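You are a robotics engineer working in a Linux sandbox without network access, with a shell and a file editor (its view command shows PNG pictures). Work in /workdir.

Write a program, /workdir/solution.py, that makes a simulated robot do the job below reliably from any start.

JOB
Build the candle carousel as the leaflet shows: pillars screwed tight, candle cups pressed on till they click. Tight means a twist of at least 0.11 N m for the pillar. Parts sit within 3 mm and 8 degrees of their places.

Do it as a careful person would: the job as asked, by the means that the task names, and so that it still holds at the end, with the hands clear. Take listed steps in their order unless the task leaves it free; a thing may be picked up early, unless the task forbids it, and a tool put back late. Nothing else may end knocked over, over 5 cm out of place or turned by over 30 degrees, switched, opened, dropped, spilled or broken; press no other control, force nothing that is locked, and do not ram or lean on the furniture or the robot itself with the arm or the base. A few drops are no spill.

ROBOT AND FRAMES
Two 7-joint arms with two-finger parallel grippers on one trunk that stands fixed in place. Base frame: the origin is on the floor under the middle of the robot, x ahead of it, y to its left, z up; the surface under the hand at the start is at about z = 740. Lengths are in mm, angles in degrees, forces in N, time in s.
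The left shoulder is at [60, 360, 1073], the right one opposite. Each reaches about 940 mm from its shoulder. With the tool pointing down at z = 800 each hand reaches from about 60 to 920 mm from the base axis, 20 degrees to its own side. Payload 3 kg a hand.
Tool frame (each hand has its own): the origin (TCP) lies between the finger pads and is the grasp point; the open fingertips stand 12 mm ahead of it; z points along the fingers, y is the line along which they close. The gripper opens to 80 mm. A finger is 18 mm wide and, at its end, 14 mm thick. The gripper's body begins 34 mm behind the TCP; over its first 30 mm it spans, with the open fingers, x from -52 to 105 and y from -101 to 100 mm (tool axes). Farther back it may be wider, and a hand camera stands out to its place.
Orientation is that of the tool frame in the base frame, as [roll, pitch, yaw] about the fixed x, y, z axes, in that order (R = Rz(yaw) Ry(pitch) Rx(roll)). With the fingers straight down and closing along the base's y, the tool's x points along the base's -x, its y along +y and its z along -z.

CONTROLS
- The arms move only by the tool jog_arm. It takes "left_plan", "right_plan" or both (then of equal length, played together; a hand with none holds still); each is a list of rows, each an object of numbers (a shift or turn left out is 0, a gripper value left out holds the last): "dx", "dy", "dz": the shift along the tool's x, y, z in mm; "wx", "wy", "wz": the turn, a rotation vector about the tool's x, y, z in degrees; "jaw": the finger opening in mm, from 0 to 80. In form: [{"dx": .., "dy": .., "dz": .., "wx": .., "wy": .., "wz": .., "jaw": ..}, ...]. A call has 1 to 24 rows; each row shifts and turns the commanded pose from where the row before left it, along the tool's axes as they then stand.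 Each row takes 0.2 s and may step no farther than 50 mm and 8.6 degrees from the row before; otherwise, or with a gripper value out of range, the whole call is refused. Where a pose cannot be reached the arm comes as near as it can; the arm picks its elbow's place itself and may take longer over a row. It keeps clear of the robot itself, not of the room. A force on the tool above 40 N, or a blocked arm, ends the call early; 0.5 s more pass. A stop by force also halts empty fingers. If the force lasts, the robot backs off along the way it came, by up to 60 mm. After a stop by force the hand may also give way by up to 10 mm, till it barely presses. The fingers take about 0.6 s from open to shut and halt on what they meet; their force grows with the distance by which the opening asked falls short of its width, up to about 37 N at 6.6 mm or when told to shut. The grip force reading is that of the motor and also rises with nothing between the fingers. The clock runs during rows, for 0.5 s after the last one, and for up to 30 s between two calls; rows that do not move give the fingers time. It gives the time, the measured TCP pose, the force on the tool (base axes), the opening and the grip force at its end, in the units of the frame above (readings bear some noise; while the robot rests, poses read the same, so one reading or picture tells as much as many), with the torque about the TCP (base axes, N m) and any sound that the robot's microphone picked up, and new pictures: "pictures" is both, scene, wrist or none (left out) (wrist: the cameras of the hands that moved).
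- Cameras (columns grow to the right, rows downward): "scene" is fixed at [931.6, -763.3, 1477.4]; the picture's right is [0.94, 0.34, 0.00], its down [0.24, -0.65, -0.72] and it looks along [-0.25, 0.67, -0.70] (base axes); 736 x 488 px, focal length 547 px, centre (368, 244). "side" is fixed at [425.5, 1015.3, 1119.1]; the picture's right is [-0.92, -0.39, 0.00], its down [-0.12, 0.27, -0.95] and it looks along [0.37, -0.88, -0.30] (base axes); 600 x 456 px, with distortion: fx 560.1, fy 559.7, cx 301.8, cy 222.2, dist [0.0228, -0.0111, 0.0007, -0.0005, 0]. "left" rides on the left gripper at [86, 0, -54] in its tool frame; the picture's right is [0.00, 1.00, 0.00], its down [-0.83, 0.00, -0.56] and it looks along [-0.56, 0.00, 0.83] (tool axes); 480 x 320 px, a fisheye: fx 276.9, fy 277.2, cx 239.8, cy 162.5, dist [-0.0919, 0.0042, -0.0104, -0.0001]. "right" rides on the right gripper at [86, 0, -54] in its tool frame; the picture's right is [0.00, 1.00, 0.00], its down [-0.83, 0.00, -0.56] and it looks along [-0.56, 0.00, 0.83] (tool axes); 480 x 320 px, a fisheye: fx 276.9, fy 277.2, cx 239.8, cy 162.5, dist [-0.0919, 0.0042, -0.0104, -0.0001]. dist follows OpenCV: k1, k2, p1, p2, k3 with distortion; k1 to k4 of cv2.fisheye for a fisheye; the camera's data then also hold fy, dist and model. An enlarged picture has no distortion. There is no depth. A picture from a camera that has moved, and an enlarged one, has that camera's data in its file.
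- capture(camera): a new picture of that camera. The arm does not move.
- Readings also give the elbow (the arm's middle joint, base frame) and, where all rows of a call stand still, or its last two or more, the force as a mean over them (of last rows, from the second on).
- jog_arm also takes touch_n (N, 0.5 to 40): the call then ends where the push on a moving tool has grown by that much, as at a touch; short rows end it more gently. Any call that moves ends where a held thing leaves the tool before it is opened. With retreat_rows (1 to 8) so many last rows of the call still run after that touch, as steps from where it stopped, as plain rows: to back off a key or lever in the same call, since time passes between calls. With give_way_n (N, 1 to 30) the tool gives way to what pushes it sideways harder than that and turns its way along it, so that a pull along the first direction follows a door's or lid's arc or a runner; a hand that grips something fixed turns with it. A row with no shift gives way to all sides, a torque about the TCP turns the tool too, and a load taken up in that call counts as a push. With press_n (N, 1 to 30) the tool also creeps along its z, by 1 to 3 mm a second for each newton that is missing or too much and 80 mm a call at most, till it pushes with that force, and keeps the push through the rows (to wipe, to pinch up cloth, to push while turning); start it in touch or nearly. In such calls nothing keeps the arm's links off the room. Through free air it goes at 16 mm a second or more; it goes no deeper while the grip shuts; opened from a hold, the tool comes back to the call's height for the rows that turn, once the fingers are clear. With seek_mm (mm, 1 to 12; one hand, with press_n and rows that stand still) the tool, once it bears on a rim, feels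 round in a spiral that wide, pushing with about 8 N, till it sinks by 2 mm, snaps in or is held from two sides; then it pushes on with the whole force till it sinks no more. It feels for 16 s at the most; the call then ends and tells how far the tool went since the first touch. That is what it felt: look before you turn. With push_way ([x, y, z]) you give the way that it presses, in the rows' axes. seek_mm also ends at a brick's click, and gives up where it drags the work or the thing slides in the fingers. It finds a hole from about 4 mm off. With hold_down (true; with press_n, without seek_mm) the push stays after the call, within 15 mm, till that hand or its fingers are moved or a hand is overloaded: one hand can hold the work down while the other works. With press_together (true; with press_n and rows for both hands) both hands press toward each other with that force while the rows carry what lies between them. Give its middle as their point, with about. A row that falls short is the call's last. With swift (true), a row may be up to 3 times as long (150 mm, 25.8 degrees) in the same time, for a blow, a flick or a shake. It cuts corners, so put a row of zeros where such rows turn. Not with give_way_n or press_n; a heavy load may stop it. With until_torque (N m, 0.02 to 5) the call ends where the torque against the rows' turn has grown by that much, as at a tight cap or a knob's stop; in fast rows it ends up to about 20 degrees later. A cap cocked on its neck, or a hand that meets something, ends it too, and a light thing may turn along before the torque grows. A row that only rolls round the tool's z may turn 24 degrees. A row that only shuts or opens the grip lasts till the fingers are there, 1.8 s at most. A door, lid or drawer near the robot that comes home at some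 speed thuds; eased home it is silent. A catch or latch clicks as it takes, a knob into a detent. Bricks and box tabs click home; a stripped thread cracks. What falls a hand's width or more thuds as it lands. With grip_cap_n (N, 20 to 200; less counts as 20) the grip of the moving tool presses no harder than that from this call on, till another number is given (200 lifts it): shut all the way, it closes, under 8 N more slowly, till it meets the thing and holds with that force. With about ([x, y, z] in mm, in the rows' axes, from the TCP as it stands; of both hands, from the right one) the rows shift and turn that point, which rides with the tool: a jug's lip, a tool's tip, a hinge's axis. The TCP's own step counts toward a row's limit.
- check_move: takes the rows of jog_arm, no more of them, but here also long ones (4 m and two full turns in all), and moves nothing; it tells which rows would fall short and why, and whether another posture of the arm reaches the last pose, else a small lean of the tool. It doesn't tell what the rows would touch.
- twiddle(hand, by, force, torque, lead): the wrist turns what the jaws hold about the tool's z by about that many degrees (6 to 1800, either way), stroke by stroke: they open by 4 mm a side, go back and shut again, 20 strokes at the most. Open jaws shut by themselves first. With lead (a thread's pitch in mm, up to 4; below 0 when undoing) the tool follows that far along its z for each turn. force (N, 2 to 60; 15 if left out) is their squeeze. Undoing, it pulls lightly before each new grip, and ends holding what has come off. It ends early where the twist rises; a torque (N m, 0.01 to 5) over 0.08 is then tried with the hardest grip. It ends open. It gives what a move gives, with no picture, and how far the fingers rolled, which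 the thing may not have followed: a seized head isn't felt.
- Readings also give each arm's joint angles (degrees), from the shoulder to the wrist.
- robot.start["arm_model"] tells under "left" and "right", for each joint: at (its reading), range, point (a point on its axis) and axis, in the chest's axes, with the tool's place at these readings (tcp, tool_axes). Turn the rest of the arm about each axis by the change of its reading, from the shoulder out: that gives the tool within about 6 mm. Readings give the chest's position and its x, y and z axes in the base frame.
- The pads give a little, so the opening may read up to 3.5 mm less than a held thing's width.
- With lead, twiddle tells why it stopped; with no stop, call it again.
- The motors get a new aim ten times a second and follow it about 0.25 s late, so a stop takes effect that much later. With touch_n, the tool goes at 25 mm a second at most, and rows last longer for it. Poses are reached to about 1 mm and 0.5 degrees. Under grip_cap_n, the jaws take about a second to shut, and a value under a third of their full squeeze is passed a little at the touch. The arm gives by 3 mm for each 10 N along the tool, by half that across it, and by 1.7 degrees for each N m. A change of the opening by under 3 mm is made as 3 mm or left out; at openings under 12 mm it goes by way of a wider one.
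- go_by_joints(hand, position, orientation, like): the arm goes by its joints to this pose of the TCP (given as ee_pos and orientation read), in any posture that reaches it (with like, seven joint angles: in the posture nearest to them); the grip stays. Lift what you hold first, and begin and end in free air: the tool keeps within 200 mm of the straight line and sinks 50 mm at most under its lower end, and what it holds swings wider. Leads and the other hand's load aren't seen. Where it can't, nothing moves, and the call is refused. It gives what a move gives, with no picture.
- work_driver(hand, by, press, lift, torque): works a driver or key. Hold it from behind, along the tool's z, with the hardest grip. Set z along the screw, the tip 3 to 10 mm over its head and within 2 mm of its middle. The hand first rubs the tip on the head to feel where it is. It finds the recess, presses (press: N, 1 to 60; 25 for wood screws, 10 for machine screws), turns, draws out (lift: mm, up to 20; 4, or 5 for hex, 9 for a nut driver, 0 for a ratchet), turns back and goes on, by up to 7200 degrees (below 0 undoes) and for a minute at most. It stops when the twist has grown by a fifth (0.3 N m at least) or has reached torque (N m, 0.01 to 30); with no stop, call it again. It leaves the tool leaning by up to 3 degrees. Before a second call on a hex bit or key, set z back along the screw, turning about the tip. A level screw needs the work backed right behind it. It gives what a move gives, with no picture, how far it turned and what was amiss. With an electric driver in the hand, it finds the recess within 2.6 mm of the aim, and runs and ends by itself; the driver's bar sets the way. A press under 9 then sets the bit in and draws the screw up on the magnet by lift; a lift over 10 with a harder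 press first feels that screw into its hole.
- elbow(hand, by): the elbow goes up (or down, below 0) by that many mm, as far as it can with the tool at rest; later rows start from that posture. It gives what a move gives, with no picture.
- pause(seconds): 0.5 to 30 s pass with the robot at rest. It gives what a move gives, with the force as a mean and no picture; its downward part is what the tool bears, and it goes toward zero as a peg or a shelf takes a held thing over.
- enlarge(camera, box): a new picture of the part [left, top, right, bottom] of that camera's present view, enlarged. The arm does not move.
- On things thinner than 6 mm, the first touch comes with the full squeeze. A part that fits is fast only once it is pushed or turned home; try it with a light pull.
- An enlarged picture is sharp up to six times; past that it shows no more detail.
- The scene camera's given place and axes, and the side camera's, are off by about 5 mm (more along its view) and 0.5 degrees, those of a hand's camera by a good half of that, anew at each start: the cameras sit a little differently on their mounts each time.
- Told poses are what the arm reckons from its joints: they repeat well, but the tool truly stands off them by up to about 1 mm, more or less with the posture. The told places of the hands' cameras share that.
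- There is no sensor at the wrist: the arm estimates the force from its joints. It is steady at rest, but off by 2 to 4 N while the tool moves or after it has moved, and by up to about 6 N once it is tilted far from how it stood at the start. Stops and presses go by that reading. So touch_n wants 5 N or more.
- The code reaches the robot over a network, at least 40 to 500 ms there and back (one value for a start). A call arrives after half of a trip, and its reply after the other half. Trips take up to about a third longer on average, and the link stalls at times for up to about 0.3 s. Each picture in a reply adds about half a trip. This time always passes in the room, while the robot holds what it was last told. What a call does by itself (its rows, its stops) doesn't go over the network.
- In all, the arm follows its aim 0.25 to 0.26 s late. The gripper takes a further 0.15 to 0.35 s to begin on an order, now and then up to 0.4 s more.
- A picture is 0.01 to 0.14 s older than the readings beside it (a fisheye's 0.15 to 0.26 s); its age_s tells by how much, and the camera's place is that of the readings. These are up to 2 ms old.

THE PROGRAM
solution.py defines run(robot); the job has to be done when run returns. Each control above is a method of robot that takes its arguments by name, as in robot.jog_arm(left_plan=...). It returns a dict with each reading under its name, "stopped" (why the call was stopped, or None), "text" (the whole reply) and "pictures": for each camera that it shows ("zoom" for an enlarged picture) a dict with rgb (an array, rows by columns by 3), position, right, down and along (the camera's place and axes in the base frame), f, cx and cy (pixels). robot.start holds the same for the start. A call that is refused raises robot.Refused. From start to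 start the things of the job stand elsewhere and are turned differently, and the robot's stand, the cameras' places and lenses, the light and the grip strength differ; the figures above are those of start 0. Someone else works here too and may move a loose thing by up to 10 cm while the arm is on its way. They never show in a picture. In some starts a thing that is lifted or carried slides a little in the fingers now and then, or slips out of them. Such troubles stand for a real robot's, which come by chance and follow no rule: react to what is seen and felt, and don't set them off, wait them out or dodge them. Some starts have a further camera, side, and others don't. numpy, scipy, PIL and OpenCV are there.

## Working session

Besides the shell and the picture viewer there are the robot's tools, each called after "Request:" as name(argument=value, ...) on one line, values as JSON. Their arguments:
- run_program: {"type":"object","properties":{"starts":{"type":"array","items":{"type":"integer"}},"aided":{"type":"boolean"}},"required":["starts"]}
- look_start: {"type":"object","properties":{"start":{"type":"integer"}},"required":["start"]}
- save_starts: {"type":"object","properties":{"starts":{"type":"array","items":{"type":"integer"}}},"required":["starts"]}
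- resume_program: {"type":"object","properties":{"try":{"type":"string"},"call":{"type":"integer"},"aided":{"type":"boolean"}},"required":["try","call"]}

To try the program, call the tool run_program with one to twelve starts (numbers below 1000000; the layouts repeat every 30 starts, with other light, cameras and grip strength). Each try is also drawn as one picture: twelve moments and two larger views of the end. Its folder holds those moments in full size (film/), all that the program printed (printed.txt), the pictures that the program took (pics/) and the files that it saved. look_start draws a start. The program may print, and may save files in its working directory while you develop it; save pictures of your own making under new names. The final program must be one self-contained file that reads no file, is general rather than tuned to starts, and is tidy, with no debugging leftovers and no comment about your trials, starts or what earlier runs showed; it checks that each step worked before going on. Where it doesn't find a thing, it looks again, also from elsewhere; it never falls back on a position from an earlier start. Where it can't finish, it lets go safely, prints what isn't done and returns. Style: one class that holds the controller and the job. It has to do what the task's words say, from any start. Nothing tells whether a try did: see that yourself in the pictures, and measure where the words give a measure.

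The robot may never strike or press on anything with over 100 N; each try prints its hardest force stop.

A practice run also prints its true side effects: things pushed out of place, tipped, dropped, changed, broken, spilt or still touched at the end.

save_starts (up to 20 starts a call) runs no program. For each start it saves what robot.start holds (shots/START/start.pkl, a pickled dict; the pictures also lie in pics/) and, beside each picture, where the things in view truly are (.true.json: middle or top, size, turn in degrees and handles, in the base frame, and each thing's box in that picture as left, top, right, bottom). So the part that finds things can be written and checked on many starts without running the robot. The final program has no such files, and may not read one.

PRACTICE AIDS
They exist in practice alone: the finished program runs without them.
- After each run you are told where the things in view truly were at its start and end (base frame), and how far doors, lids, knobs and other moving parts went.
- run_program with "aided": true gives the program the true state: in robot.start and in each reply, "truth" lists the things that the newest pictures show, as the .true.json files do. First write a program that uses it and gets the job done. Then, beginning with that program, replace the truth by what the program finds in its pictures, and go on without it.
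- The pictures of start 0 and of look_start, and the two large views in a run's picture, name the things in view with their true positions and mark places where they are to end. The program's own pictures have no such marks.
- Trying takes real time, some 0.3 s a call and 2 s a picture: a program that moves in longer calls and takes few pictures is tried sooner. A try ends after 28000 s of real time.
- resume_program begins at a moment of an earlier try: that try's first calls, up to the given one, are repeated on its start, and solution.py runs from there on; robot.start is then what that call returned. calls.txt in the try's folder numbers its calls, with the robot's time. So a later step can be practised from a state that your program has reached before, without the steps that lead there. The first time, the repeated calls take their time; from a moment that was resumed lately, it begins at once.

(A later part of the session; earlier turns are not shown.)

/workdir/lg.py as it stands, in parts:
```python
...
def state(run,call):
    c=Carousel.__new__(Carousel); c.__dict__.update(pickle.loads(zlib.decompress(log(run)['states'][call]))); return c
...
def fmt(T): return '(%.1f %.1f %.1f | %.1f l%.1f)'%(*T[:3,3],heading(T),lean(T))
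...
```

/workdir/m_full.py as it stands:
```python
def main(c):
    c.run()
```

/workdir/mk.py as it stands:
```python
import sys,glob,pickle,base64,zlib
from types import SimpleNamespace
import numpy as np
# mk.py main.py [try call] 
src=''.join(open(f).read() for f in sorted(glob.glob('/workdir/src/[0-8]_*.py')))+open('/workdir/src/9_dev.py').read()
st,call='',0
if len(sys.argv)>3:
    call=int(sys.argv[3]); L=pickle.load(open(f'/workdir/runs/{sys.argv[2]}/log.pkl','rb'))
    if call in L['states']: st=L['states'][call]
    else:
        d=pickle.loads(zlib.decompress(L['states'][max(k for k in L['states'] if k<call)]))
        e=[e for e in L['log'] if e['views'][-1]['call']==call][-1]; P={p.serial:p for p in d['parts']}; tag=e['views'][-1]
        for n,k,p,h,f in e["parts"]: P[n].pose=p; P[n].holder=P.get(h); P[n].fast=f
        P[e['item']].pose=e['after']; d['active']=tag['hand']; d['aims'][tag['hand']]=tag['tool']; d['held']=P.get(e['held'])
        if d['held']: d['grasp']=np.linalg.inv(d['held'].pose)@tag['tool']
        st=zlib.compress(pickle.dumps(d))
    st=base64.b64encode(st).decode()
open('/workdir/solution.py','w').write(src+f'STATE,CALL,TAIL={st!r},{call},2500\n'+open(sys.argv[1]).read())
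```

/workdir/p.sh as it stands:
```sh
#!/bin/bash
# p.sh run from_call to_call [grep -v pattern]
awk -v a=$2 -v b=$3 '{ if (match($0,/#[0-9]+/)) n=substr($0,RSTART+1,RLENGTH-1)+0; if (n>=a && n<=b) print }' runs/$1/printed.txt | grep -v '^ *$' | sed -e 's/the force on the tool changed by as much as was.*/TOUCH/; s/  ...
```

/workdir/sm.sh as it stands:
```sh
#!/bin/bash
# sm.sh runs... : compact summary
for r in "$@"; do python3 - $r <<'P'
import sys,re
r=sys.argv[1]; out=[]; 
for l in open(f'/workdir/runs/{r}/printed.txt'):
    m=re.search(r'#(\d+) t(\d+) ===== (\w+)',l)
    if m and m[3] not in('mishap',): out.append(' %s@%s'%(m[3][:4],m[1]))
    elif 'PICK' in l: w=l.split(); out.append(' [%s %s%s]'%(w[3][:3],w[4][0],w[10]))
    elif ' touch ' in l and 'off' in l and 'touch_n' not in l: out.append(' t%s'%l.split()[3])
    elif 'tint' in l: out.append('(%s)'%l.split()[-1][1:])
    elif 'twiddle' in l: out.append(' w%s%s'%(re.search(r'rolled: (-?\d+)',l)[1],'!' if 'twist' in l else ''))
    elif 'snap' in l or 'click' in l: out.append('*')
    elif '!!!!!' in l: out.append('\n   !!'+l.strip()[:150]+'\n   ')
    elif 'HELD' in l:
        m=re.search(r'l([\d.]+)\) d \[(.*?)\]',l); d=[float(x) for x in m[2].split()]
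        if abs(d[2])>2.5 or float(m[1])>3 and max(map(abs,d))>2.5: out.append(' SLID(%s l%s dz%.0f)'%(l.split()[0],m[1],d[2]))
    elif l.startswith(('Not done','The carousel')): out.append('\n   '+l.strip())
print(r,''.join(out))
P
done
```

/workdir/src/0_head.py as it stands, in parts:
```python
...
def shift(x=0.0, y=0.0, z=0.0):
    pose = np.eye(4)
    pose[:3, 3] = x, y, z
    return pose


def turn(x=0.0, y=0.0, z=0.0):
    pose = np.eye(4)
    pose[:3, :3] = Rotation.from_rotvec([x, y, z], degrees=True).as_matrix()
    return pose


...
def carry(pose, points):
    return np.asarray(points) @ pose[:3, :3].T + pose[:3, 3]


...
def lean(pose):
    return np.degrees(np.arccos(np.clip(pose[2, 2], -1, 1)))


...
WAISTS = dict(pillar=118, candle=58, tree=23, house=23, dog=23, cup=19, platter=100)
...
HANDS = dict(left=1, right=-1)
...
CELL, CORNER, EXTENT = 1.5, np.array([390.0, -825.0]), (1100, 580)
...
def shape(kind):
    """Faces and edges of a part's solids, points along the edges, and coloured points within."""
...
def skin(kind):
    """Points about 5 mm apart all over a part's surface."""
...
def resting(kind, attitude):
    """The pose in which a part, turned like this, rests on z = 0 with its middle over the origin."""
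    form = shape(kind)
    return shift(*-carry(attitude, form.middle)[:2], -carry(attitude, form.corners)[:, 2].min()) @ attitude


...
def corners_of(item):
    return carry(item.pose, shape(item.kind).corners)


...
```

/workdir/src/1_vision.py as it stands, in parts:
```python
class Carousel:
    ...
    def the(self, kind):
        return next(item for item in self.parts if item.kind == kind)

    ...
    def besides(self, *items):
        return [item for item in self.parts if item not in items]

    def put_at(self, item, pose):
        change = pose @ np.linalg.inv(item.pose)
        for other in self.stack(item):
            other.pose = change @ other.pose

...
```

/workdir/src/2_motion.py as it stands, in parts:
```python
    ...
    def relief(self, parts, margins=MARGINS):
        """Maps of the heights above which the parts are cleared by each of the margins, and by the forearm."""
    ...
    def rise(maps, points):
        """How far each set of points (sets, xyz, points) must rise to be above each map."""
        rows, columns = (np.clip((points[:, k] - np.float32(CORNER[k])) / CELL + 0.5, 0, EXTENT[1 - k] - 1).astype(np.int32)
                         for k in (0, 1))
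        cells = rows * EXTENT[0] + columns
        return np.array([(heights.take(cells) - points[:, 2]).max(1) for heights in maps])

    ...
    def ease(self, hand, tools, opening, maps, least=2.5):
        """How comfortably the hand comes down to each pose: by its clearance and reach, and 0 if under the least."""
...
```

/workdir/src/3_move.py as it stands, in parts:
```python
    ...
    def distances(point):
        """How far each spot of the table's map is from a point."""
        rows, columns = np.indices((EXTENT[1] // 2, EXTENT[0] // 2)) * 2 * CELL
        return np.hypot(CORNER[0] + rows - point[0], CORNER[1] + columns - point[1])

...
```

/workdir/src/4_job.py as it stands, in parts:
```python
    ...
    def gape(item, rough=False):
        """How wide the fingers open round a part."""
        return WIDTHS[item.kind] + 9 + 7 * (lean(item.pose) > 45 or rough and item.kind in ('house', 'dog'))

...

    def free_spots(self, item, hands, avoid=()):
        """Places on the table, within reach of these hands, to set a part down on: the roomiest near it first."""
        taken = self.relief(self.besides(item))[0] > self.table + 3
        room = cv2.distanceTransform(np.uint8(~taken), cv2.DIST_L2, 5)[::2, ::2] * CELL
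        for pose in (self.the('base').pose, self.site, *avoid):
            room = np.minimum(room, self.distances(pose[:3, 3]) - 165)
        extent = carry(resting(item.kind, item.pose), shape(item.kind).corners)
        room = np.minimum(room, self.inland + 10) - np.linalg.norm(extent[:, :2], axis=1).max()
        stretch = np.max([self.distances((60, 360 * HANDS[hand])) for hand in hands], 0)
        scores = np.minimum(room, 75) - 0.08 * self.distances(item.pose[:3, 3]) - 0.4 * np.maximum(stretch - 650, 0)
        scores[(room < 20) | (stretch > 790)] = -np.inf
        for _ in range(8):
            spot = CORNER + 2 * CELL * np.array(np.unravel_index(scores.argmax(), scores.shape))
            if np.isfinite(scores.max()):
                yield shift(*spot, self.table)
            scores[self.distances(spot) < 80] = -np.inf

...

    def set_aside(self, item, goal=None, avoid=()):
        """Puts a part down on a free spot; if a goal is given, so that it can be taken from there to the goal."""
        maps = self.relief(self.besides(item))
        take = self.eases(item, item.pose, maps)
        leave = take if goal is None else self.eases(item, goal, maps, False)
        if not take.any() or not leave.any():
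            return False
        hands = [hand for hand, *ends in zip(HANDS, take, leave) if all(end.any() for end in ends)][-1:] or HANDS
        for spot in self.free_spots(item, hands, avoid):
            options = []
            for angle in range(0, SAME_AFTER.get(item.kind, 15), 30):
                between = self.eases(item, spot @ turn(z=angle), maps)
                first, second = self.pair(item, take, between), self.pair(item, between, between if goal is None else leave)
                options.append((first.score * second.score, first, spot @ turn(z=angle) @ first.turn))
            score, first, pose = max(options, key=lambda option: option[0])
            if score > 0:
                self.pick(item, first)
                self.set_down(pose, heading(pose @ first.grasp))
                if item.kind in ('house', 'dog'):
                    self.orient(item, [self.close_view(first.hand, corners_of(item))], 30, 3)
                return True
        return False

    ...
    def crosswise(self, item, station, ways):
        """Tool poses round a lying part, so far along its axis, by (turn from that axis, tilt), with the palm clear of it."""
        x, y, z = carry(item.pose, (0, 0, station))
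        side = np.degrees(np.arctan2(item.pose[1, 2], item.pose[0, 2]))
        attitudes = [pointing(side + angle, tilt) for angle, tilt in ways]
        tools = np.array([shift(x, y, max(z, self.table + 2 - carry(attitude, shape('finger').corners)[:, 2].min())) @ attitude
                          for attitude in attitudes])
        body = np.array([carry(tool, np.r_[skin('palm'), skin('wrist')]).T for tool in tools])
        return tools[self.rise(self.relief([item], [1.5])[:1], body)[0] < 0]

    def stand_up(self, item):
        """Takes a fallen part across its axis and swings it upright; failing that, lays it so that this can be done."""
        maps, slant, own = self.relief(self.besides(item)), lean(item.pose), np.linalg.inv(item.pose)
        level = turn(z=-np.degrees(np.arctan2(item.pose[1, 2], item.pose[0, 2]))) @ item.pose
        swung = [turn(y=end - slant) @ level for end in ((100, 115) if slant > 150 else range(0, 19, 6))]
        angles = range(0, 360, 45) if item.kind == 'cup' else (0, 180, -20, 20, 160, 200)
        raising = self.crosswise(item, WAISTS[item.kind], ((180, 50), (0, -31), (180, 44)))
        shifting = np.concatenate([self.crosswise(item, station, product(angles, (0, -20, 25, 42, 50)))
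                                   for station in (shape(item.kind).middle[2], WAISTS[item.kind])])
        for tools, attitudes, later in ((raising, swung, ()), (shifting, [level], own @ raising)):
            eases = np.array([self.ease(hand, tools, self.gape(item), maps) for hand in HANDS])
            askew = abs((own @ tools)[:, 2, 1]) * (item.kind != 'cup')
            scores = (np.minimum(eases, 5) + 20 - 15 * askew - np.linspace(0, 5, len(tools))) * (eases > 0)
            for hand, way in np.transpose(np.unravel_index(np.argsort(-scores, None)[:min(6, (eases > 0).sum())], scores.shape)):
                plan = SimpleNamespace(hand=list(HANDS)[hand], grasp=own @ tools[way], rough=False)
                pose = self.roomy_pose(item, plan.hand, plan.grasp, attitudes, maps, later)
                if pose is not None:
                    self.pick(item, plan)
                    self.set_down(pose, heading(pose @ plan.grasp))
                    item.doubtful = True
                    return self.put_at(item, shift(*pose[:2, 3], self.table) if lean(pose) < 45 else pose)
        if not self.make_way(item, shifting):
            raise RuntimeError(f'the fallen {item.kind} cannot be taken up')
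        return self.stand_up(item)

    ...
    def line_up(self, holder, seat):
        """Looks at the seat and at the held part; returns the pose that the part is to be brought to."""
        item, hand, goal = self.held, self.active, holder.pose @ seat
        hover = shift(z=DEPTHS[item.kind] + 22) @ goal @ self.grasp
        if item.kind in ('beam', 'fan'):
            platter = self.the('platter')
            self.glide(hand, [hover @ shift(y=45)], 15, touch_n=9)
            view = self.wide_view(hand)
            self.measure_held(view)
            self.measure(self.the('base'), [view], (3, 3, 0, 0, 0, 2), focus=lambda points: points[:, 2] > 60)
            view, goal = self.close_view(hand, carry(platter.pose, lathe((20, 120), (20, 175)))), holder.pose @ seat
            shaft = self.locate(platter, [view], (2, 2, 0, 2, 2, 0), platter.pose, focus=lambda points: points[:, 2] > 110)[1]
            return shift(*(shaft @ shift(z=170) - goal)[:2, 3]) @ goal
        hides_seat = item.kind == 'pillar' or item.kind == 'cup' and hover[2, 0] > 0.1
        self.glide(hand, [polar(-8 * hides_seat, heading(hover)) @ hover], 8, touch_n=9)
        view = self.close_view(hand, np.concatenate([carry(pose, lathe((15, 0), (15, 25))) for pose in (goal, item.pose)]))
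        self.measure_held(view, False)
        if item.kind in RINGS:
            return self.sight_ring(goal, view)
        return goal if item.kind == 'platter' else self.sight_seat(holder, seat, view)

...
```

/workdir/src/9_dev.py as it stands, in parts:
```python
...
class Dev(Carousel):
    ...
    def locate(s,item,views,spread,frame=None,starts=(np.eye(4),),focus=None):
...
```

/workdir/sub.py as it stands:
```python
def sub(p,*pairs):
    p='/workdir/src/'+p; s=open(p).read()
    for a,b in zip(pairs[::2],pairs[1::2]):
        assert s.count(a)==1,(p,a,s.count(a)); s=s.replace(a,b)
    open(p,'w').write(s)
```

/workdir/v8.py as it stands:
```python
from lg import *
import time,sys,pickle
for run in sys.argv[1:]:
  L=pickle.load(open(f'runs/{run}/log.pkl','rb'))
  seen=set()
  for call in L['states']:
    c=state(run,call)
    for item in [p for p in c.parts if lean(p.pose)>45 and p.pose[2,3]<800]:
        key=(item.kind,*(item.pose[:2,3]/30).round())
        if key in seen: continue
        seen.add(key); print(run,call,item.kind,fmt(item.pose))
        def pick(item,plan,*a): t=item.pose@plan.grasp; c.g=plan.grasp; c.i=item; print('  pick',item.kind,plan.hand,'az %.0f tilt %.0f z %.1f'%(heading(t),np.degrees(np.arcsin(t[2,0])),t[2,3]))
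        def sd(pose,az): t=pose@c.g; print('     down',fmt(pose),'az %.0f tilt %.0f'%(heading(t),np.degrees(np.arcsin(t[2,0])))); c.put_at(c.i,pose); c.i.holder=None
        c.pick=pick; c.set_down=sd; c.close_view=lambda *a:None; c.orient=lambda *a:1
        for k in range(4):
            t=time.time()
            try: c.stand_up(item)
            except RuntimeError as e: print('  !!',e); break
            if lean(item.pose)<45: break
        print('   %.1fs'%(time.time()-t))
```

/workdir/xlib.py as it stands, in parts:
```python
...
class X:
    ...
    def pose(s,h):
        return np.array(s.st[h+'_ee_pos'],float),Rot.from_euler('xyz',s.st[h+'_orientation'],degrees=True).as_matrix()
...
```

```bash
cd /workdir; cat > v11.py <<'E'
from lg import *
c=state('027_start187',168); item=[p for p in c.parts if lean(p.pose)>45][0]; self=c
maps=c.relief(c.besides(item)); own=np.linalg.inv(item.pose)
print([fmt(s) for s in c.free_spots(item,['right'])])
print([fmt(s) for s in c.free_spots(item,['left'])])
raising = self.crosswise(item, WAISTS[item.kind], ((180, 50), (0, -31), (180, 44)))
print(len(raising))
level = turn(z=-np.degrees(np.arctan2(item.pose[1, 2], item.pose[0, 2]))) @ item.pose
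g=own@c.crosswise(item,71,[(180,-20)])[0]
for spot in c.free_spots(item,['right']):
    poses = np.array([spot @ turn(z=angle) @ resting(item.kind, level) for angle in range(0, 360, 15)])
    print(self.ease('right', poses @ g, self.gape(item), maps).round())
    print(self.ease('right', poses[:,None] @ (own@raising), self.gape(item), maps,4).round().T)
import matplotlib
E
OMP_NUM_THREADS=1 python3 v11.py
```

```text
['(837.0 -495.0 740.0 | 0.0 l0.0)', '(795.0 -564.0 740.0 | 0.0 l0.0)']
['(672.0 573.0 740.0 | 0.0 l0.0)', '(639.0 498.0 740.0 | 0.0 l0.0)', '(753.0 582.0 740.0 | 0.0 l0.0)', '(618.0 417.0 740.0 | 0.0 l0.0)', '(636.0 645.0 740.0 | 0.0 l0.0)', '(765.0 210.0 740.0 | 0.0 l0.0)', '(825.0 546.0 740.0 | 0.0 l0.0)', '(717.0 654.0 740.0 | 0.0 l0.0)']
3
[0. 0. 0. 0. 0. 0. 0. 0. 0. 0. 0. 0. 0. 0. 0. 0. 0. 0. 0. 0. 0. 0. 0. 0.]
[[0. 0. 0. 0. 0. 0. 0. 0. 0. 0. 0. 0. 0. 0. 0. 0. 0. 0. 0. 0. 0. 0. 0. 0.]
 [0. 0. 0. 0. 0. 0. 0. 0. 0. 0. 0. 0. 0. 0. 0. 0. 0. 0. 0. 0. 0. 0. 0. 0.]
 [0. 0. 0. 0. 0. 0. 0. 0. 0. 0. 0. 0. 0. 0. 0. 0. 0. 0. 0. 0. 0. 0. 0. 0.]]
[0. 0. 0. 0. 0. 0. 0. 0. 0. 0. 0. 0. 0. 0. 0. 0. 0. 0. 0. 0. 0. 0. 0. 0.]
[[0. 0. 0. 0. 0. 0. 0. 0. 0. 0. 0. 0. 0. 0. 0. 0. 0. 0. 0. 0. 0. 0. 0. 0.]
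 [0. 0. 0. 0. 0. 0. 0. 0. 0. 0. 0. 0. 0. 0. 0. 0. 0. 0. 0. 0. 0. 0. 0. 0.]
 [0. 0. 0. 0. 0. 0. 0. 0. 0. 0. 0. 0. 0. 0. 0. 0. 0. 0. 0. 0. 0. 0. 0. 0.]]Traceback (most recent call last):
  File "/workdir/v11.py", line 14, in <module>
    import matplotlib
ModuleNotFoundError: No module named 'matplotlib'
```

```bash
cd /workdir; python3 - <<'E'
from sub import sub
s=open('src/4_job.py').read()
a=s.index("    def free_spots("); b=s.index("    def set_aside(")
s=s[:a]+'''    def free_spots(self, item, hands, radius, avoid=()):
        """Places on the table, with this radius clear and in reach of these hands: the roomiest near the part first."""
        taken = self.relief(self.besides(item))[0] > self.table + 3
        room = cv2.distanceTransform(np.uint8(~taken), cv2.DIST_L2, 5)[::2, ::2] * CELL
        for pose in (self.the('base').pose, self.site, *avoid):
            room = np.minimum(room, self.distances(pose[:3, 3]) - 165)
        room = np.minimum(room, self.inland + 10) - radius
        stretch = np.max([self.distances((60, 360 * HANDS[hand])) for hand in hands], 0)
        scores = np.minimum(room, 75) - 0.08 * self.distances(item.pose[:3, 3]) - 0.4 * np.maximum(stretch - 650, 0)
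        scores[(room < 20) | (stretch > 790)] = -np.inf
        for _ in range(14):
            spot = CORNER + 2 * CELL * np.array(np.unravel_index(scores.argmax(), scores.shape))
            if np.isfinite(scores.max()):
                yield shift(*spot, self.table)
            scores[self.distances(spot) < 55] = -np.inf

    def roomy_pose(self, item, hand, grasp, attitudes, maps, later=()):
        """A pose on a free spot to leave the part at in one of these attitudes, with room for a later grasp; or None."""
        for spot in self.free_spots(item, [hand], min(shape(item.kind).radius, 25)):
            poses = np.array([spot @ turn(z=angle) @ resting(item.kind, attitude)
                              for attitude in attitudes for angle in range(0, 360, 15)])
            clear = self.rise(maps[-2:-1], np.array([carry(pose, skin(item.kind)).T for pose in poses]))[0] < 4
            eases = self.ease(hand, poses @ grasp, self.gape(item), maps) * clear
            if len(later):
                eases = np.minimum(eases, self.ease(hand, poses[:, None] @ later, self.gape(item), maps, 4).max(1))
            if eases.any():
                return poses[np.where(eases, eases - 0.3 * np.array([lean(pose) for pose in poses]), -np.inf).argmax()]
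        return None

'''+s[b:]
open('src/4_job.py','w').write(s)
sub('4_job.py',"for spot in self.free_spots(item, hands, avoid):","for spot in self.free_spots(item, hands, np.hypot(*shape(item.kind).corners.T[:2]).max(), avoid):")
sub('4_job.py',"""            shaft = self.locate(platter, [view], (2, 2, 0, 2, 2, 0), platter.pose, focus=lambda points: points[:, 2] > 110)[1]
            return shift(*(shaft @ shift(z=170) - goal)[:2, 3]) @ goal""","""            shaft = self.locate(platter, [view], (1.5, 1.5, 0, 1, 1, 0), platter.pose, focus=lambda points: points[:, 2] > 110)[1]
            return shift(*np.clip((shaft @ shift(z=170) - goal)[:2, 3], -1.3, 1.3)) @ goal""")
E
OMP_NUM_THREADS=1 python3 v8.py 027_start187 024_start164 026_start120 026_start137 026_start146 026_start160;  W=170 ./p.sh 027_start195 386 546 'fit\|glide' | grep -v 'HELD\|opening' | head -70
```

```text
027_start187 154 pillar (809.1 -297.8 760.0 | 164.1 l93.2)
  !! the fallen pillar cannot be taken up
   6.8s
024_start164 412 cup (814.7 -113.0 759.2 | 78.7 l106.6)
  pick candle right az -109 tilt 0 z 803.0
     down (606.0 -264.0 740.0 | -105.0 l0.0) az -120 tilt -0
  pick candle right az -124 tilt 0 z 803.0
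     down (636.0 -351.0 740.0 | -105.0 l0.0) az -135 tilt 0
  pick cup right az -18 tilt 0 z 755.2
     down (711.5 -428.5 758.1 | 51.7 l106.6) az -45 tilt 0
  pick cup right az -135 tilt -31 z 756.8
     down (699.8 -441.7 743.4 | 58.0 l18.0) az 60 tilt 58
   0.3s
026_start120 85 tree (708.8 -302.6 754.3 | 144.3 l97.3)
  pick tree right az 158 tilt -20 z 756.3
     down (638.3 -413.1 753.9 | 111.1 l97.3) az 125 tilt -20
  pick tree right az -75 tilt -31 z 756.8
     down (628.6 -429.8 742.3 | -75.8 l12.0) az -75 tilt 54
   0.3s
026_start137 161 pillar (843.1 -424.1 751.4 | 168.7 l90.6)
  pick pillar right az -129 tilt -20 z 756.3
     down (558.4 -264.4 752.4 | 72.6 l90.6) az 135 tilt -20
  pick pillar right az -45 tilt -31 z 756.8
     down (606.0 -315.0 740.0 | -73.8 l0.0) az -75 tilt 60
   0.4s
026_start146 72 dog (599.0 -192.7 754.7 | -180.0 l98.2)
  pick dog right az 90 tilt 44 z 756.7
     down (638.2 -438.5 743.4 | -15.2 l18.0) az -105 tilt -36
   0.3s
026_start146 179 dog (628.1 -429.9 751.8 | -15.0 l94.5)
  pick dog right az 75 tilt 50 z 756.5
     down (629.3 -440.2 742.3 | 149.4 l12.0) az -120 tilt -32
   0.4s
026_start160 104 candle (742.3 -334.0 750.5 | -47.5 l93.3)
  pick candle right az -105 tilt 0 z 754.0
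     down (619.3 -626.0 750.5 | 162.5 l93.3) az 105 tilt 0
  pick candle right az -75 tilt -31 z 756.8
     down (620.2 -662.2 740.7 | -125.2 l6.0) az -120 tilt 56
   0.4s
026_start160 132 candle (760.2 -266.9 745.1 | -171.5 l89.5)
  pick candle right az -105 tilt 25 z 756.6
     down (659.9 -645.3 746.5 | 143.5 l89.5) az -150 tilt 25
  pick candle right az 30 tilt 50 z 756.5
     down (627.0 -666.0 740.0 | 43.8 l0.0) az -135 tilt -39
   0.4s
026_start160 191 candle (634.7 -625.9 746.5 | -36.6 l89.8)
  pick candle right az 75 tilt 50 z 756.5
     down (624.0 -666.0 740.0 | 45.4 l0.0) az -135 tilt -40
   0.4s
026_start160 346 candle (607.3 -706.1 746.5 | -12.2 l89.8)
  pick candle right az 75 tilt -0 z 754.0
     down (653.9 -645.3 746.5 | 122.8 l89.8) az -150 tilt -0
  pick candle right az 30 tilt 50 z 756.5
     down (627.0 -666.0 740.0 | 40.9 l0.0) az -135 tilt -40
   0.3s
026_start160 490 candle (610.3 -703.1 746.5 | 6.7 l89.3)
  pick candle right az 75 tilt -0 z 754.0
     down (650.3 -633.7 746.5 | 156.7 l89.3) az -135 tilt -0
  pick candle right az 45 tilt 50 z 756.5
     down (621.0 -663.0 740.0 | 43.2 l0.0) az -135 tilt -39
   0.4s
#386 t878 ===== cup cpu 163
#386 t878 PICK cup right score 18.1 az -135 tilt -10 (735.0 -444.2 740.0 | 0.0 l0.0)
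 #404 right {'touch_n': 6} [732.1, -57.4, 794.6] F [0.2, 0.5, -0.3] Mz 0.06 w 21.0 row 3: TOUCH
#404 t919 touch 5.9 off [ 0.3 -1.2] [ 0.5 -0.2] az -39
 #405 right {'press_n': 6} [733.2, -58.1, 794.4] F [-0.3, -1.3, 5.1] Mz 0.06 w 20.6
#405 t921 PROUD cup 6 [ 5.7 1.6 -0.9]
 #414 right {'touch_n': 6} [730.5, -56.3, 788.7] F [-0.3, 0.3, 0.5] Mz 0.12 w 20.6 row 9: TOUCH
#414 t933 touch 0.8 off [0.4 0. ] [ 0.5 -0.6] az -38
 #415 right {'press_n': 6} [730.5, -56.3, 788.5] F [0.0, 0.4, 4.6] Mz 0.1 w 20.6
#415 t934 PROUD cup 6 [ 0.6 0.6 -0.5]
 #416 right {'press_n': 14} [730.9, -56.3, 787.5] F [-3.5, -0.1, 14.0] Mz 0.1 w 20.6
#416 t936 PROUD cup 14 [-0.4 0.9 -0.5]
 #417 right {'press_n': 20} [730.9, -55.8, 786.7] F [-5.3, -2.3, 19.2] Mz 0.11 w 20.6 ['heard: snap']
#417 t939 PROUD cup 20 [-1.2 0.9 -0. ]
#421 t943 ===== cup cpu 173
#421 t943 PICK cup right score 11.5 az -0 tilt 30 (875.6 -164.7 740.0 | -0.2 l0.0)
 #438 right {'touch_n': 6} [606.4, -70.8, 787.9] F [1.1, -0.7, -1.6] Mz 0.12 w 21.3 row 8: TOUCH
#438 t985 touch 0.4 off [-0.8 -0.2] [ 0. -0.7] az 67
 #439 right {'press_n': 6} [606.5, -70.7, 787.6] F [-1.0, -0.9, 6.7] Mz 0.13 w 21.3
#439 t986 PROUD cup 6 [ 0.1 0.1 -0.6]
 #440 right {'press_n': 14} [606.6, -70.7, 787.4] F [-2.6, -1.3, 13.2] Mz 0.12 w 21.3
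#440 t988 PROUD cup 14 [-0.1 0.3 -0.6]
 #441 right {'press_n': 20} [606.2, -70.7, 786.3] F [-4.6, -0.9, 19.8] Mz 0.16 w 21.3 ['heard: snap']
#441 t990 PROUD cup 20 [-1.2 -0. -0.5]
#445 t996 ===== candle cpu 181
#445 t996 PICK candle right score 18.9 az -121 tilt 0 (774.9 -125.7 748.0 | -91.2 l0.0)
 #461 right {'touch_n': 6} [605.0, -72.7, 826.9] F [0.1, 1.3, 0.0] Mz 0.12 w 12.5 row 8: TOUCH
#461 t1034 touch -1.1 off [ 0.4 -0.8] [0.4 1. ] az -113
 #462 right {'press_n': 6} [604.8, -72.7, 826.8] F [0.2, 0.4, 5.2] Mz 0.09 w 12.5
#462 t1035 PROUD candle 6 [-1.2 0.4 1.1]
#466 t1039 ===== candle cpu 188
#466 t1039 PICK candle right score 18.9 az -121 tilt 0 (774.0 -167.7 748.0 | -91.2 l0.0)
 #480 right {'touch_n': 6} [731.6, -56.4, 840.9] F [0.5, 0.6, -0.1] Mz 0.07 w 12.5 row 6: TOUCH
#480 t1067 touch 13.2 off [-0.8 0.2] [0.2 0.8] az -53
 #481 right {'press_n': 6} [731.8, -56.2, 840.5] F [-1.9, 0.8, 6.8] Mz 0.07 w 12.5
#481 t1069 PROUD candle 6 [12.8 0.4 1. ]
#490 t1081 touch -1.4 off [0.2 0.2] [-0.1 0.4] az -53
 #491 right {'press_n': 6} [730.3, -55.9, 826.1] F [-1.6, 0.0, 5.3] Mz 0.02 w 12.5
#491 t1082 PROUD candle 6 [-1.5 0. 0.4]
#495 t1087 ===== candle cpu 198
#495 t1087 PICK candle right score 18.9 az -121 tilt 0 (773.1 -209.7 748.0 | -91.2 l0.0)
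#511 t1121 touch -1.4 off [ 0.1 -0.4] [ 0.7 -0.4] az 127
 #512 right {'press_n': 6} [590.3, 55.7, 826.9] F [1.2, -1.8, 6.1] Mz 0.15 w 12.5
#512 t1122 PROUD candle 6 [-1.4 0.8 -0.3]
#516 t1127 ===== candle cpu 205
#516 t1127 PICK candle right score 16.8 az -121 tilt -20 (772.2 -251.7 748.0 | -91.2 l0.0)
 #532 right {'touch_n': 6} [714.3, 70.3, 844.6] F [1.2, -0.6, -1.6] Mz -0.02 w 12.5 row 7: TOUCH
#532 t1162 touch 14.2 off [0.2 0.9] [0.3 0.6] az 127
 #533 right {'press_n': 6} [714.3, 69.9, 840.0] F [2.2, -1.7, 0.1] Mz 0.04 w 12.5
#533 t1164 PROUD candle 6 [9.6 0.4 0.1]
 #541 right {'touch_n': 6} [714.1, 69.7, 830.1] F [0.0, 1.0, 0.5] Mz 0.05 w 12.5 row 9: TOUCH
#541 t1176 touch -0.4 off [-0.2 -0.3] [-0.6 0.5] az 127
 #542 right {'press_n': 6} [714.3, 69.8, 830.0] F [-1.8, -0.6, 7.0] Mz 0.05 w 12.5
#542 t1177 PROUD candle 6 [-0.5 -0.5 0.5]
#546 t1182 ===== beam cpu 215
#546 t1182 PICK platter left score 19.4 az 101 tilt 0 (659.9 -0.4 764.0 | 10.8 l0.0)
```

```bash
cd /workdir; cat > v11.py <<'E'
from lg import *
np.set_printoptions(linewidth=200)
c=state('027_start187',168); item=[p for p in c.parts if lean(p.pose)>45][0]; self=c
maps=c.relief(c.besides(item)); own=np.linalg.inv(item.pose)
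raising = self.crosswise(item, WAISTS[item.kind], ((180, 50), (0, -31), (180, 44)))
level = turn(z=-np.degrees(np.arctan2(item.pose[1, 2], item.pose[0, 2]))) @ item.pose
g=own@c.crosswise(item,71,[(180,-20)])[0]
for spot in c.free_spots(item,['right'],25):
    poses = np.array([spot @ turn(z=angle) @ resting(item.kind, level) for angle in range(0, 360, 15)])
    clear = self.rise(maps[-2:-1], np.array([carry(pose, skin(item.kind)).T for pose in poses]))[0] < 4
    f=lambda a:''.join('%x'%int(x) if x else '.' for x in a)
    print(fmt(spot),f(clear),f(self.ease('right', poses @ g, self.gape(item), maps)),*[f(r) for r in self.ease('right', poses[:,None] @ (own@raising), self.gape(item), maps,4).T])
print((poses[0]@g)[:3,3], (poses[0]@own@raising)[:,:3,3],raising[:,:3,3], carry(item.pose,shape('pillar').corners)[:,2].min())
E
OMP_NUM_THREADS=1 python3 v11.py
```

```text
(711.0 -429.0 740.0 | 0.0 l0.0) ..11.....1....11.....1.. ........................ ........................ ........................ ........................
(801.0 -468.0 740.0 | 0.0 l0.0) 111111111111111111111111 ........................ ........................ ........................ ........................
(591.0 -495.0 740.0 | 0.0 l0.0) 111......111111......111 ........................ ........................ ........................ ........................
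(807.0 -525.0 740.0 | 0.0 l0.0) 111111111111111111111111 ........................ ........................ ........................ ........................
(690.0 -594.0 740.0 | 0.0 l0.0) .1111...11...1111...11.. ........................ ........................ ........................ ........................
(570.0 -318.0 740.0 | 0.0 l0.0) 111.........111........1 ........................ ........................ ........................ ........................
(780.0 -573.0 740.0 | 0.0 l0.0) 111111111111111111111111 ........................ ........................ ........................ ........................
(570.0 -444.0 740.0 | 0.0 l0.0) ......111111......11111. ........................ ........................ ........................ ........................
(768.0 -423.0 740.0 | 0.0 l0.0) 111.....1111111.....1111 ........................ ........................ ........................ ........................
(753.0 -495.0 740.0 | 0.0 l0.0) ....1111111.....1111111. ........................ ........................ ........................ ........................
(846.0 -435.0 740.0 | 0.0 l0.0) 1111111..1111111111...11 ........................ ........................ ........................ ........................
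(741.0 -615.0 740.0 | 0.0 l0.0) 111111111111111111111111 ........................ ........................ ........................ ........................
[ 740.50077404 -615.          754.274786  ] [[ 787.42801424 -615.          754.44333971]
 [ 787.42801424 -615.          754.80703996]
 [ 787.42801424 -615.          754.73376855]] [[ 918.62897215 -323.4426273   756.45464242]
 [ 918.62897215 -323.4426273   756.81834267]
 [ 918.62897215 -323.4426273   756.74507126]] 742.0113027103533
```

```bash
cd /workdir; python3 - <<'E'
from sub import sub
sub('4_job.py',"""        x, y, z = carry(item.pose, (0, 0, station))
""","""        (x, y, z), floor = carry(item.pose, (0, 0, station)), corners_of(item)[:, 2].min()
""")
sub('4_job.py',"max(z, self.table + 2 - carry(","max(z, floor + 2 - carry(")
sub('4_job.py',"""        maps, slant, own = self.relief(self.besides(item)), lean(item.pose), np.linalg.inv(item.pose)
""","""        gap = corners_of(item)[:, 2].min() - self.table
        self.put_at(item, shift(z=-gap * (gap < 5)) @ item.pose)
        maps, slant, own = self.relief(self.besides(item)), lean(item.pose), np.linalg.inv(item.pose)
""")
sub('4_job.py',"""        swung = [turn(y=end - slant) @ level for end in ((100, 115) if slant > 150 else range(0, 19, 6))]
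""","""        leans = (100, 115) if slant > 150 else (0, 6, 12, 18) if shape(item.kind).radius < 35 else (0,)
        swung = [turn(y=end - slant) @ level for end in leans]
""")
E
OMP_NUM_THREADS=1 python3 v8.py 027_start187 026_start137  026_start160; grep -n '=====' runs/027_start187/printed.txt; python3 mk.py m_full.py 027_start187 123
```

```text
027_start187 154 pillar (809.1 -297.8 760.0 | 164.1 l93.2)
  pick pillar right az -12 tilt 25 z 756.6
     down (660.5 -381.5 758.0 | 130.7 l93.2) az -45 tilt 25
  pick pillar right az -45 tilt 0 z 754.0
     down (660.5 -381.5 758.0 | 130.7 l93.2) az -45 tilt 0
  pick pillar right az -45 tilt 0 z 754.0
     down (660.5 -381.5 758.0 | 130.7 l93.2) az -45 tilt 0
  pick pillar right az -45 tilt 0 z 754.0
     down (660.5 -381.5 758.0 | 130.7 l93.2) az -45 tilt 0
   1.2s
026_start137 161 pillar (843.1 -424.1 751.4 | 168.7 l90.6)
  pick pillar right az -129 tilt -20 z 756.3
     down (558.4 -264.4 752.4 | 72.6 l90.6) az 135 tilt -20
  pick pillar right az -45 tilt -31 z 756.8
     down (606.0 -315.0 740.0 | -73.8 l0.0) az -75 tilt 60
   0.4s
026_start160 104 candle (742.3 -334.0 750.5 | -47.5 l93.3)
  pick candle right az -105 tilt 0 z 754.0
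     down (619.3 -626.0 750.5 | 162.5 l93.3) az 105 tilt 0
  pick candle right az 105 tilt 44 z 756.7
     down (618.0 -666.0 740.0 | 39.8 l0.0) az -135 tilt -49
   0.9s
026_start160 132 candle (760.2 -266.9 745.1 | -171.5 l89.5)
  pick candle right az -105 tilt 25 z 756.6
     down (659.9 -645.3 746.5 | 143.5 l89.5) az -150 tilt 25
  pick candle right az 30 tilt 50 z 756.5
     down (627.0 -666.0 740.0 | 43.8 l0.0) az -135 tilt -39
   0.3s
026_start160 191 candle (634.7 -625.9 746.5 | -36.6 l89.8)
  pick candle right az 75 tilt 50 z 756.5
     down (624.0 -666.0 740.0 | 45.4 l0.0) az -135 tilt -40
   0.3s
026_start160 346 candle (607.3 -706.1 746.5 | -12.2 l89.8)
  pick candle right az 75 tilt -0 z 754.0
     down (653.9 -645.3 746.5 | 122.8 l89.8) az -150 tilt -0
  pick candle right az 30 tilt 50 z 756.5
     down (627.0 -666.0 740.0 | 40.9 l0.0) az -135 tilt -40
   0.4s
026_start160 490 candle (610.3 -703.1 746.5 | 6.7 l89.3)
  pick candle right az 75 tilt -0 z 754.0
     down (650.3 -633.7 746.5 | 156.7 l89.3) az -135 tilt -0
  pick candle right az 45 tilt 50 z 756.5
     down (621.0 -663.0 740.0 | 43.2 l0.0) az -135 tilt -39
   0.4s
1:#0 t0 ===== work cpu 1
51:#21 t32 ===== gather cpu 28
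66:#37 t100 ===== base cpu 33
69:#40 t110 ===== mishap cpu 36
71:#42 t113 ===== work cpu 36
102:#61 t174 ===== gather cpu 57
103:#61 t174 ===== base cpu 59
145:#109 t290 ===== pillar cpu 71
157:#120 t319 ===== mishap cpu 73
159:#123 t323 ===== work cpu 73
202:#154 t417 ===== mishap cpu 95
204:#156 t422 ===== work cpu 95
222:#168 t454 ===== mishap cpu 104
224:#168 t454 ===== work cpu 104
242:#180 t497 ===== mishap cpu 115
244:#180 t497 ===== work cpu 115
261:#192 t545 ===== mishap cpu 125
263:#192 t545 ===== work cpu 125
280:#204 t590 ===== mishap cpu 136
308:#204 t590 ===== end cpu 136
```

```bash
cd /workdir; python3 - <<'E'
from sub import sub
sub('4_job.py',"""((180, 50), (0, -31), (180, 44)))
""","""((180, 50), (0, -31), (180, 44)))
        raising = raising[[any(self.roomy_pose(item, hand, own @ tool, swung, maps) is not None for hand in HANDS)
                           for tool in raising]]
""")
E
OMP_NUM_THREADS=1 python3 v8.py 027_start187 026_start137 ; python3 mk.py m_full.py 027_start187 123
```

```text
027_start187 154 pillar (809.1 -297.8 760.0 | 164.1 l93.2)
  pick pillar right az -12 tilt 25 z 756.6
     down (804.0 -599.4 758.0 | -94.3 l93.2) az 90 tilt 25
  pick pillar right az -90 tilt 50 z 756.5
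     down (798.0 -558.0 740.0 | 30.2 l0.0) az -150 tilt -43
   1.9s
026_start137 161 pillar (843.1 -424.1 751.4 | 168.7 l90.6)
  pick pillar right az -129 tilt -20 z 756.3
     down (558.4 -264.4 752.4 | 72.6 l90.6) az 135 tilt -20
  pick pillar right az -45 tilt -31 z 756.8
     down (606.0 -315.0 740.0 | -73.8 l0.0) az -75 tilt 60
   0.7s
```

Request:
resume_program(try="027_start187", call=123, aided=true)

```text
start 187: the program ran to its end; ended at 2040 s after 677 calls; force stops 0; side effects: none; picture: runs/028_start187/film.png
truly, at the start (base frame, mm): carousel base middle [783.0, 49.0, 761.0], turned 2.0 degrees; carousel platter middle [591.0, 177.0, 825.0], turned -6.0 degrees; dog figure middle [892.0, -99.0, 763.0], turned -102.0 degrees; doghouse figure middle [629.0, -97.0, 762.0], turned 152.0 degrees; fir tree figure middle [610.0, -368.0, 766.0], turned -10.0 degrees; crossbeam middle [714.0, 353.0, 746.0], turned 66.0 degrees; fan wheel middle [919.0, 315.0, 765.0], turned 135.0 degrees; red candle middle [788.0, -122.0, 786.0], turned -88.0 degrees; red candle middle [790.0, -164.0, 786.0], turned -88.0 degrees; red candle middle [791.0, -206.0, 786.0], turned -88.0 degrees; red candle middle [793.0, -248.0, 786.0], turned -88.0 degrees; pillar middle [795.0, -296.0, 819.0], turned 2.0 degrees; pillar middle [797.0, -346.0, 819.0], turned 2.0 degrees; candle cup middle [656.0, -202.0, 754.0], turned 51.0 degrees; candle cup middle [609.0, 8.0, 754.0], turned 31.0 degrees; candle cup middle [629.0, -421.0, 754.0], turned 123.0 degrees
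truly, at the end (base frame, mm): carousel base middle [662.0, -8.0, 761.0], turned -5.0 degrees; carousel platter middle [663.0, -8.0, 849.0], turned -5.0 degrees; dog figure middle [662.0, -42.0, 793.0], turned -5.0 degrees; doghouse figure middle [693.0, 7.0, 792.0], turned 176.0 degrees; fir tree figure middle [635.0, 11.0, 796.0], turned -120.0 degrees; crossbeam middle [662.0, -9.0, 891.0], turned 175.0 degrees; fan wheel middle [663.0, -8.0, 943.0], turned 71.0 degrees; red candle middle [729.0, 49.0, 810.0], turned -78.0 degrees; red candle middle [605.0, 59.0, 810.0], turned 146.0 degrees; red candle middle [719.0, -75.0, 810.0], turned -31.0 degrees; red candle middle [595.0, -65.0, 810.0], turned -79.0 degrees; pillar middle [732.0, -14.0, 832.0], turned 101.0 degrees; pillar middle [592.0, -2.0, 832.0], turned 43.0 degrees; candle cup middle [729.0, 49.0, 774.0], turned 8.0 degrees; candle cup middle [595.0, -65.0, 774.0], turned -21.0 degrees; candle cup middle [719.0, -75.0, 774.0], turned 151.0 degrees
```

```bash
cd /workdir; ./sm.sh $(ls runs | grep 028_); W=170 ./p.sh 028_start187 123 240 'fit \|glide' | head -50
```

```text
028_start187  work@123 [pil r0] t-0.1 [pil r25] SLID(#166 l95.9 dz4) t-1.7 work@170 [pil r50] t1.1 work@206 gath@226 base@226 pill@226 [pil r0] t2.5 w87! w1! pill@265 [pil r0] t2.4 w87! w0! plat@304 [pla l0] t0.5 tree@328 [pla r0] [tre r-30]
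   !!#355 t980 !!!!! the tree sits badly in the fingers
    t0.7 work@362 tree@382 [tre r-30](0.71) t0.0(0.29) hous@403 [pla r0]
   !!#423 t1163 !!!!! no way was found to bring the house to its place
    work@425 hous@437 [pla r0] [hou r-36](0.81) t1.3(0.29) dog@478 [pla r-0] [dog r33] t-1.4 [dog r-30](0.87) t0.3(0.30) cup@535 [cup l-10] t0.6* cup@562 [cup r-10] t5.3* cup@589 [cup r-20] t1.4* cup@612 [cup r-10] t1.4* cand@634 [can r0] t-0.6 cand@654 [can r0] t-1.2 cand@675 [can r0] SLID(#683 l6.7 dz-18) SLID(#686 l6.2 dz2) t12.9 t-1.4 cand@705 [can r0] t-1.2 beam@725 [pla l0] [bea l0] t-0.7 fan@764 [fan l-20] t-1.2 work@785
   The carousel is built. end@800
#123 t323 ===== work cpu 1
#133 t354 FOUND pillar (804.7 -297.0 751.0 | -13.2 l90.0) seen 0.77 err -1.7 -0.3 -3.0
#137 t377 FOUND pillar (809.8 -298.4 751.0 | -11.7 l90.0) seen 0.78 err 3.9 0.1 -3.0
#140 t385 FOUND pillar (811.1 -299.6 751.0 | -11.2 l90.0) seen 0.66 err 5.2 -0.4 -3.0
#141 t385 PICK pillar right score 19.4 az -133 tilt 0 (793.0 -348.1 748.0 | -88.4 l0.0)
#148 t404 HELD pillar (795.8 -345.0 777.4 | -88.4 l0.3) d [-0.5 0.2 -0.2] err -0.4 0.2 -0.1
#148 t404 opening 18.4 31.9 joints [13.0, 45.9, -16.2, 77.8, 13.8, 58.4, -52.7]
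#150 t410 HELD pillar (611.9 -575.4 764.5 | -105.1 l0.2) d [0.1 0.4 0.1] err 0.1 0.6 -0.0
#152 t416 touch -0.1 off [-0.1 0.6] [-0.5 -0.4] az -150
#152 t416 release pillar (611.5 -576.4 740.0 | -105.2 l0.0)
#154 t420 PICK pillar right score 0.0 az -12 tilt 25 (809.6 -298.1 757.7 | 174.1 l93.1)
#162 t441 HELD pillar (805.1 -299.1 787.2 | 174.9 l93.0) d [ 0.7 -0.7 -0.3] err -1.0 -0.4 -0.5
#162 t441 opening 18.2 32.1 joints [2.8, 62.0, 0.7, 71.7, -17.2, 23.1, -150.9]
#166 t455 HELD pillar (806.1 -598.0 787.6 | -86.2 l95.9) d [-0.7 0.6 4.5] err -0.3 -0.9 0.2
#168 t462 touch -1.7 off [-0.9 1.4] [-0. 0.2] az 90
#168 t462 release pillar (807.0 -599.2 757.7 | -84.3 l93.1)
#170 t465 ===== work cpu 29
#183 t502 FOUND pillar (804.1 -596.3 757.7 | -87.8 l93.1) seen 0.78 err 0.4 2.0 3.9
#188 t526 FOUND pillar (809.6 -598.4 751.0 | 90.7 l90.0) seen 0.80 err 0.7 0.1 1.0
#192 t536 FOUND pillar (807.7 -597.7 751.0 | 90.1 l90.0) seen 0.89 err -0.4 0.8 1.0
#193 t536 PICK pillar right score 0.0 az -90 tilt 50 (806.5 -598.3 752.7 | -24.3 l90.8)
#200 t555 HELD pillar (807.1 -598.9 780.4 | -23.9 l90.8) d [ 0.3 -0.3 -2. ] err -0.3 0.6 -0.6
#200 t555 opening 18.4 32.0 joints [25.5, 73.9, -41.5, 66.1, -11.8, 55.0, -73.9]
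#202 t562 HELD pillar (798.1 -561.2 764.7 | 28.6 l0.2) d [-0.3 0.1 0.4] err 0.3 0.9 1.2
 #204 right {'touch_n': 6} [792.6, -564.9, 859.1] F [-2.1, 2.2, 0.4] Mz -0.14 w 18.4 row 8: TOUCH
#204 t568 touch 1.1 off [ 0.1 -0.2] [-0.6 -0.2] az -150
#204 t568 release pillar (797.4 -561.2 740.0 | 28.6 l0.0)
#206 t571 ===== work cpu 52
#218 t605 FOUND pillar (796.1 -564.3 740.0 | 0.1 l0.0) seen 0.47 err -0.9 -2.3 0.5
#222 t628 FOUND pillar (798.7 -561.3 740.0 | 1.2 l0.0) seen 0.78 err 1.7 0.7 0.5
#225 t635 FOUND pillar (796.6 -560.7 740.0 | 0.5 l0.0) seen 0.87 err -0.4 1.3 0.5
#226 t635 ===== gather cpu 70
#226 t635 ===== base cpu 72
#226 t635 ===== pillar cpu 72
#226 t635 PICK pillar right score 19.4 az -150 tilt 0 (796.6 -560.7 740.0 | 0.5 l0.0)
#233 t656 HELD pillar (797.3 -561.0 769.8 | 0.5 l0.1) d [ 0.2 0.5 -0.3] err 0.2 0.1 0.3
#233 t656 opening 18.4 31.8 joints [-2.9, 53.4, -19.5, 66.4, 17.7, 62.8, -53.7]
#237 t664 HELD pillar (728.5 -17.8 806.7 | 40.4 l0.2) d [-0.5 0.7 -0.3] err -0.8 1.2 -0.8
#239 t668 HELD pillar (731.7 -8.8 793.6 | 40.4 l0.2) d [ 0.4 0.3 -0. ] err -0.6 1.2 -0.9
```

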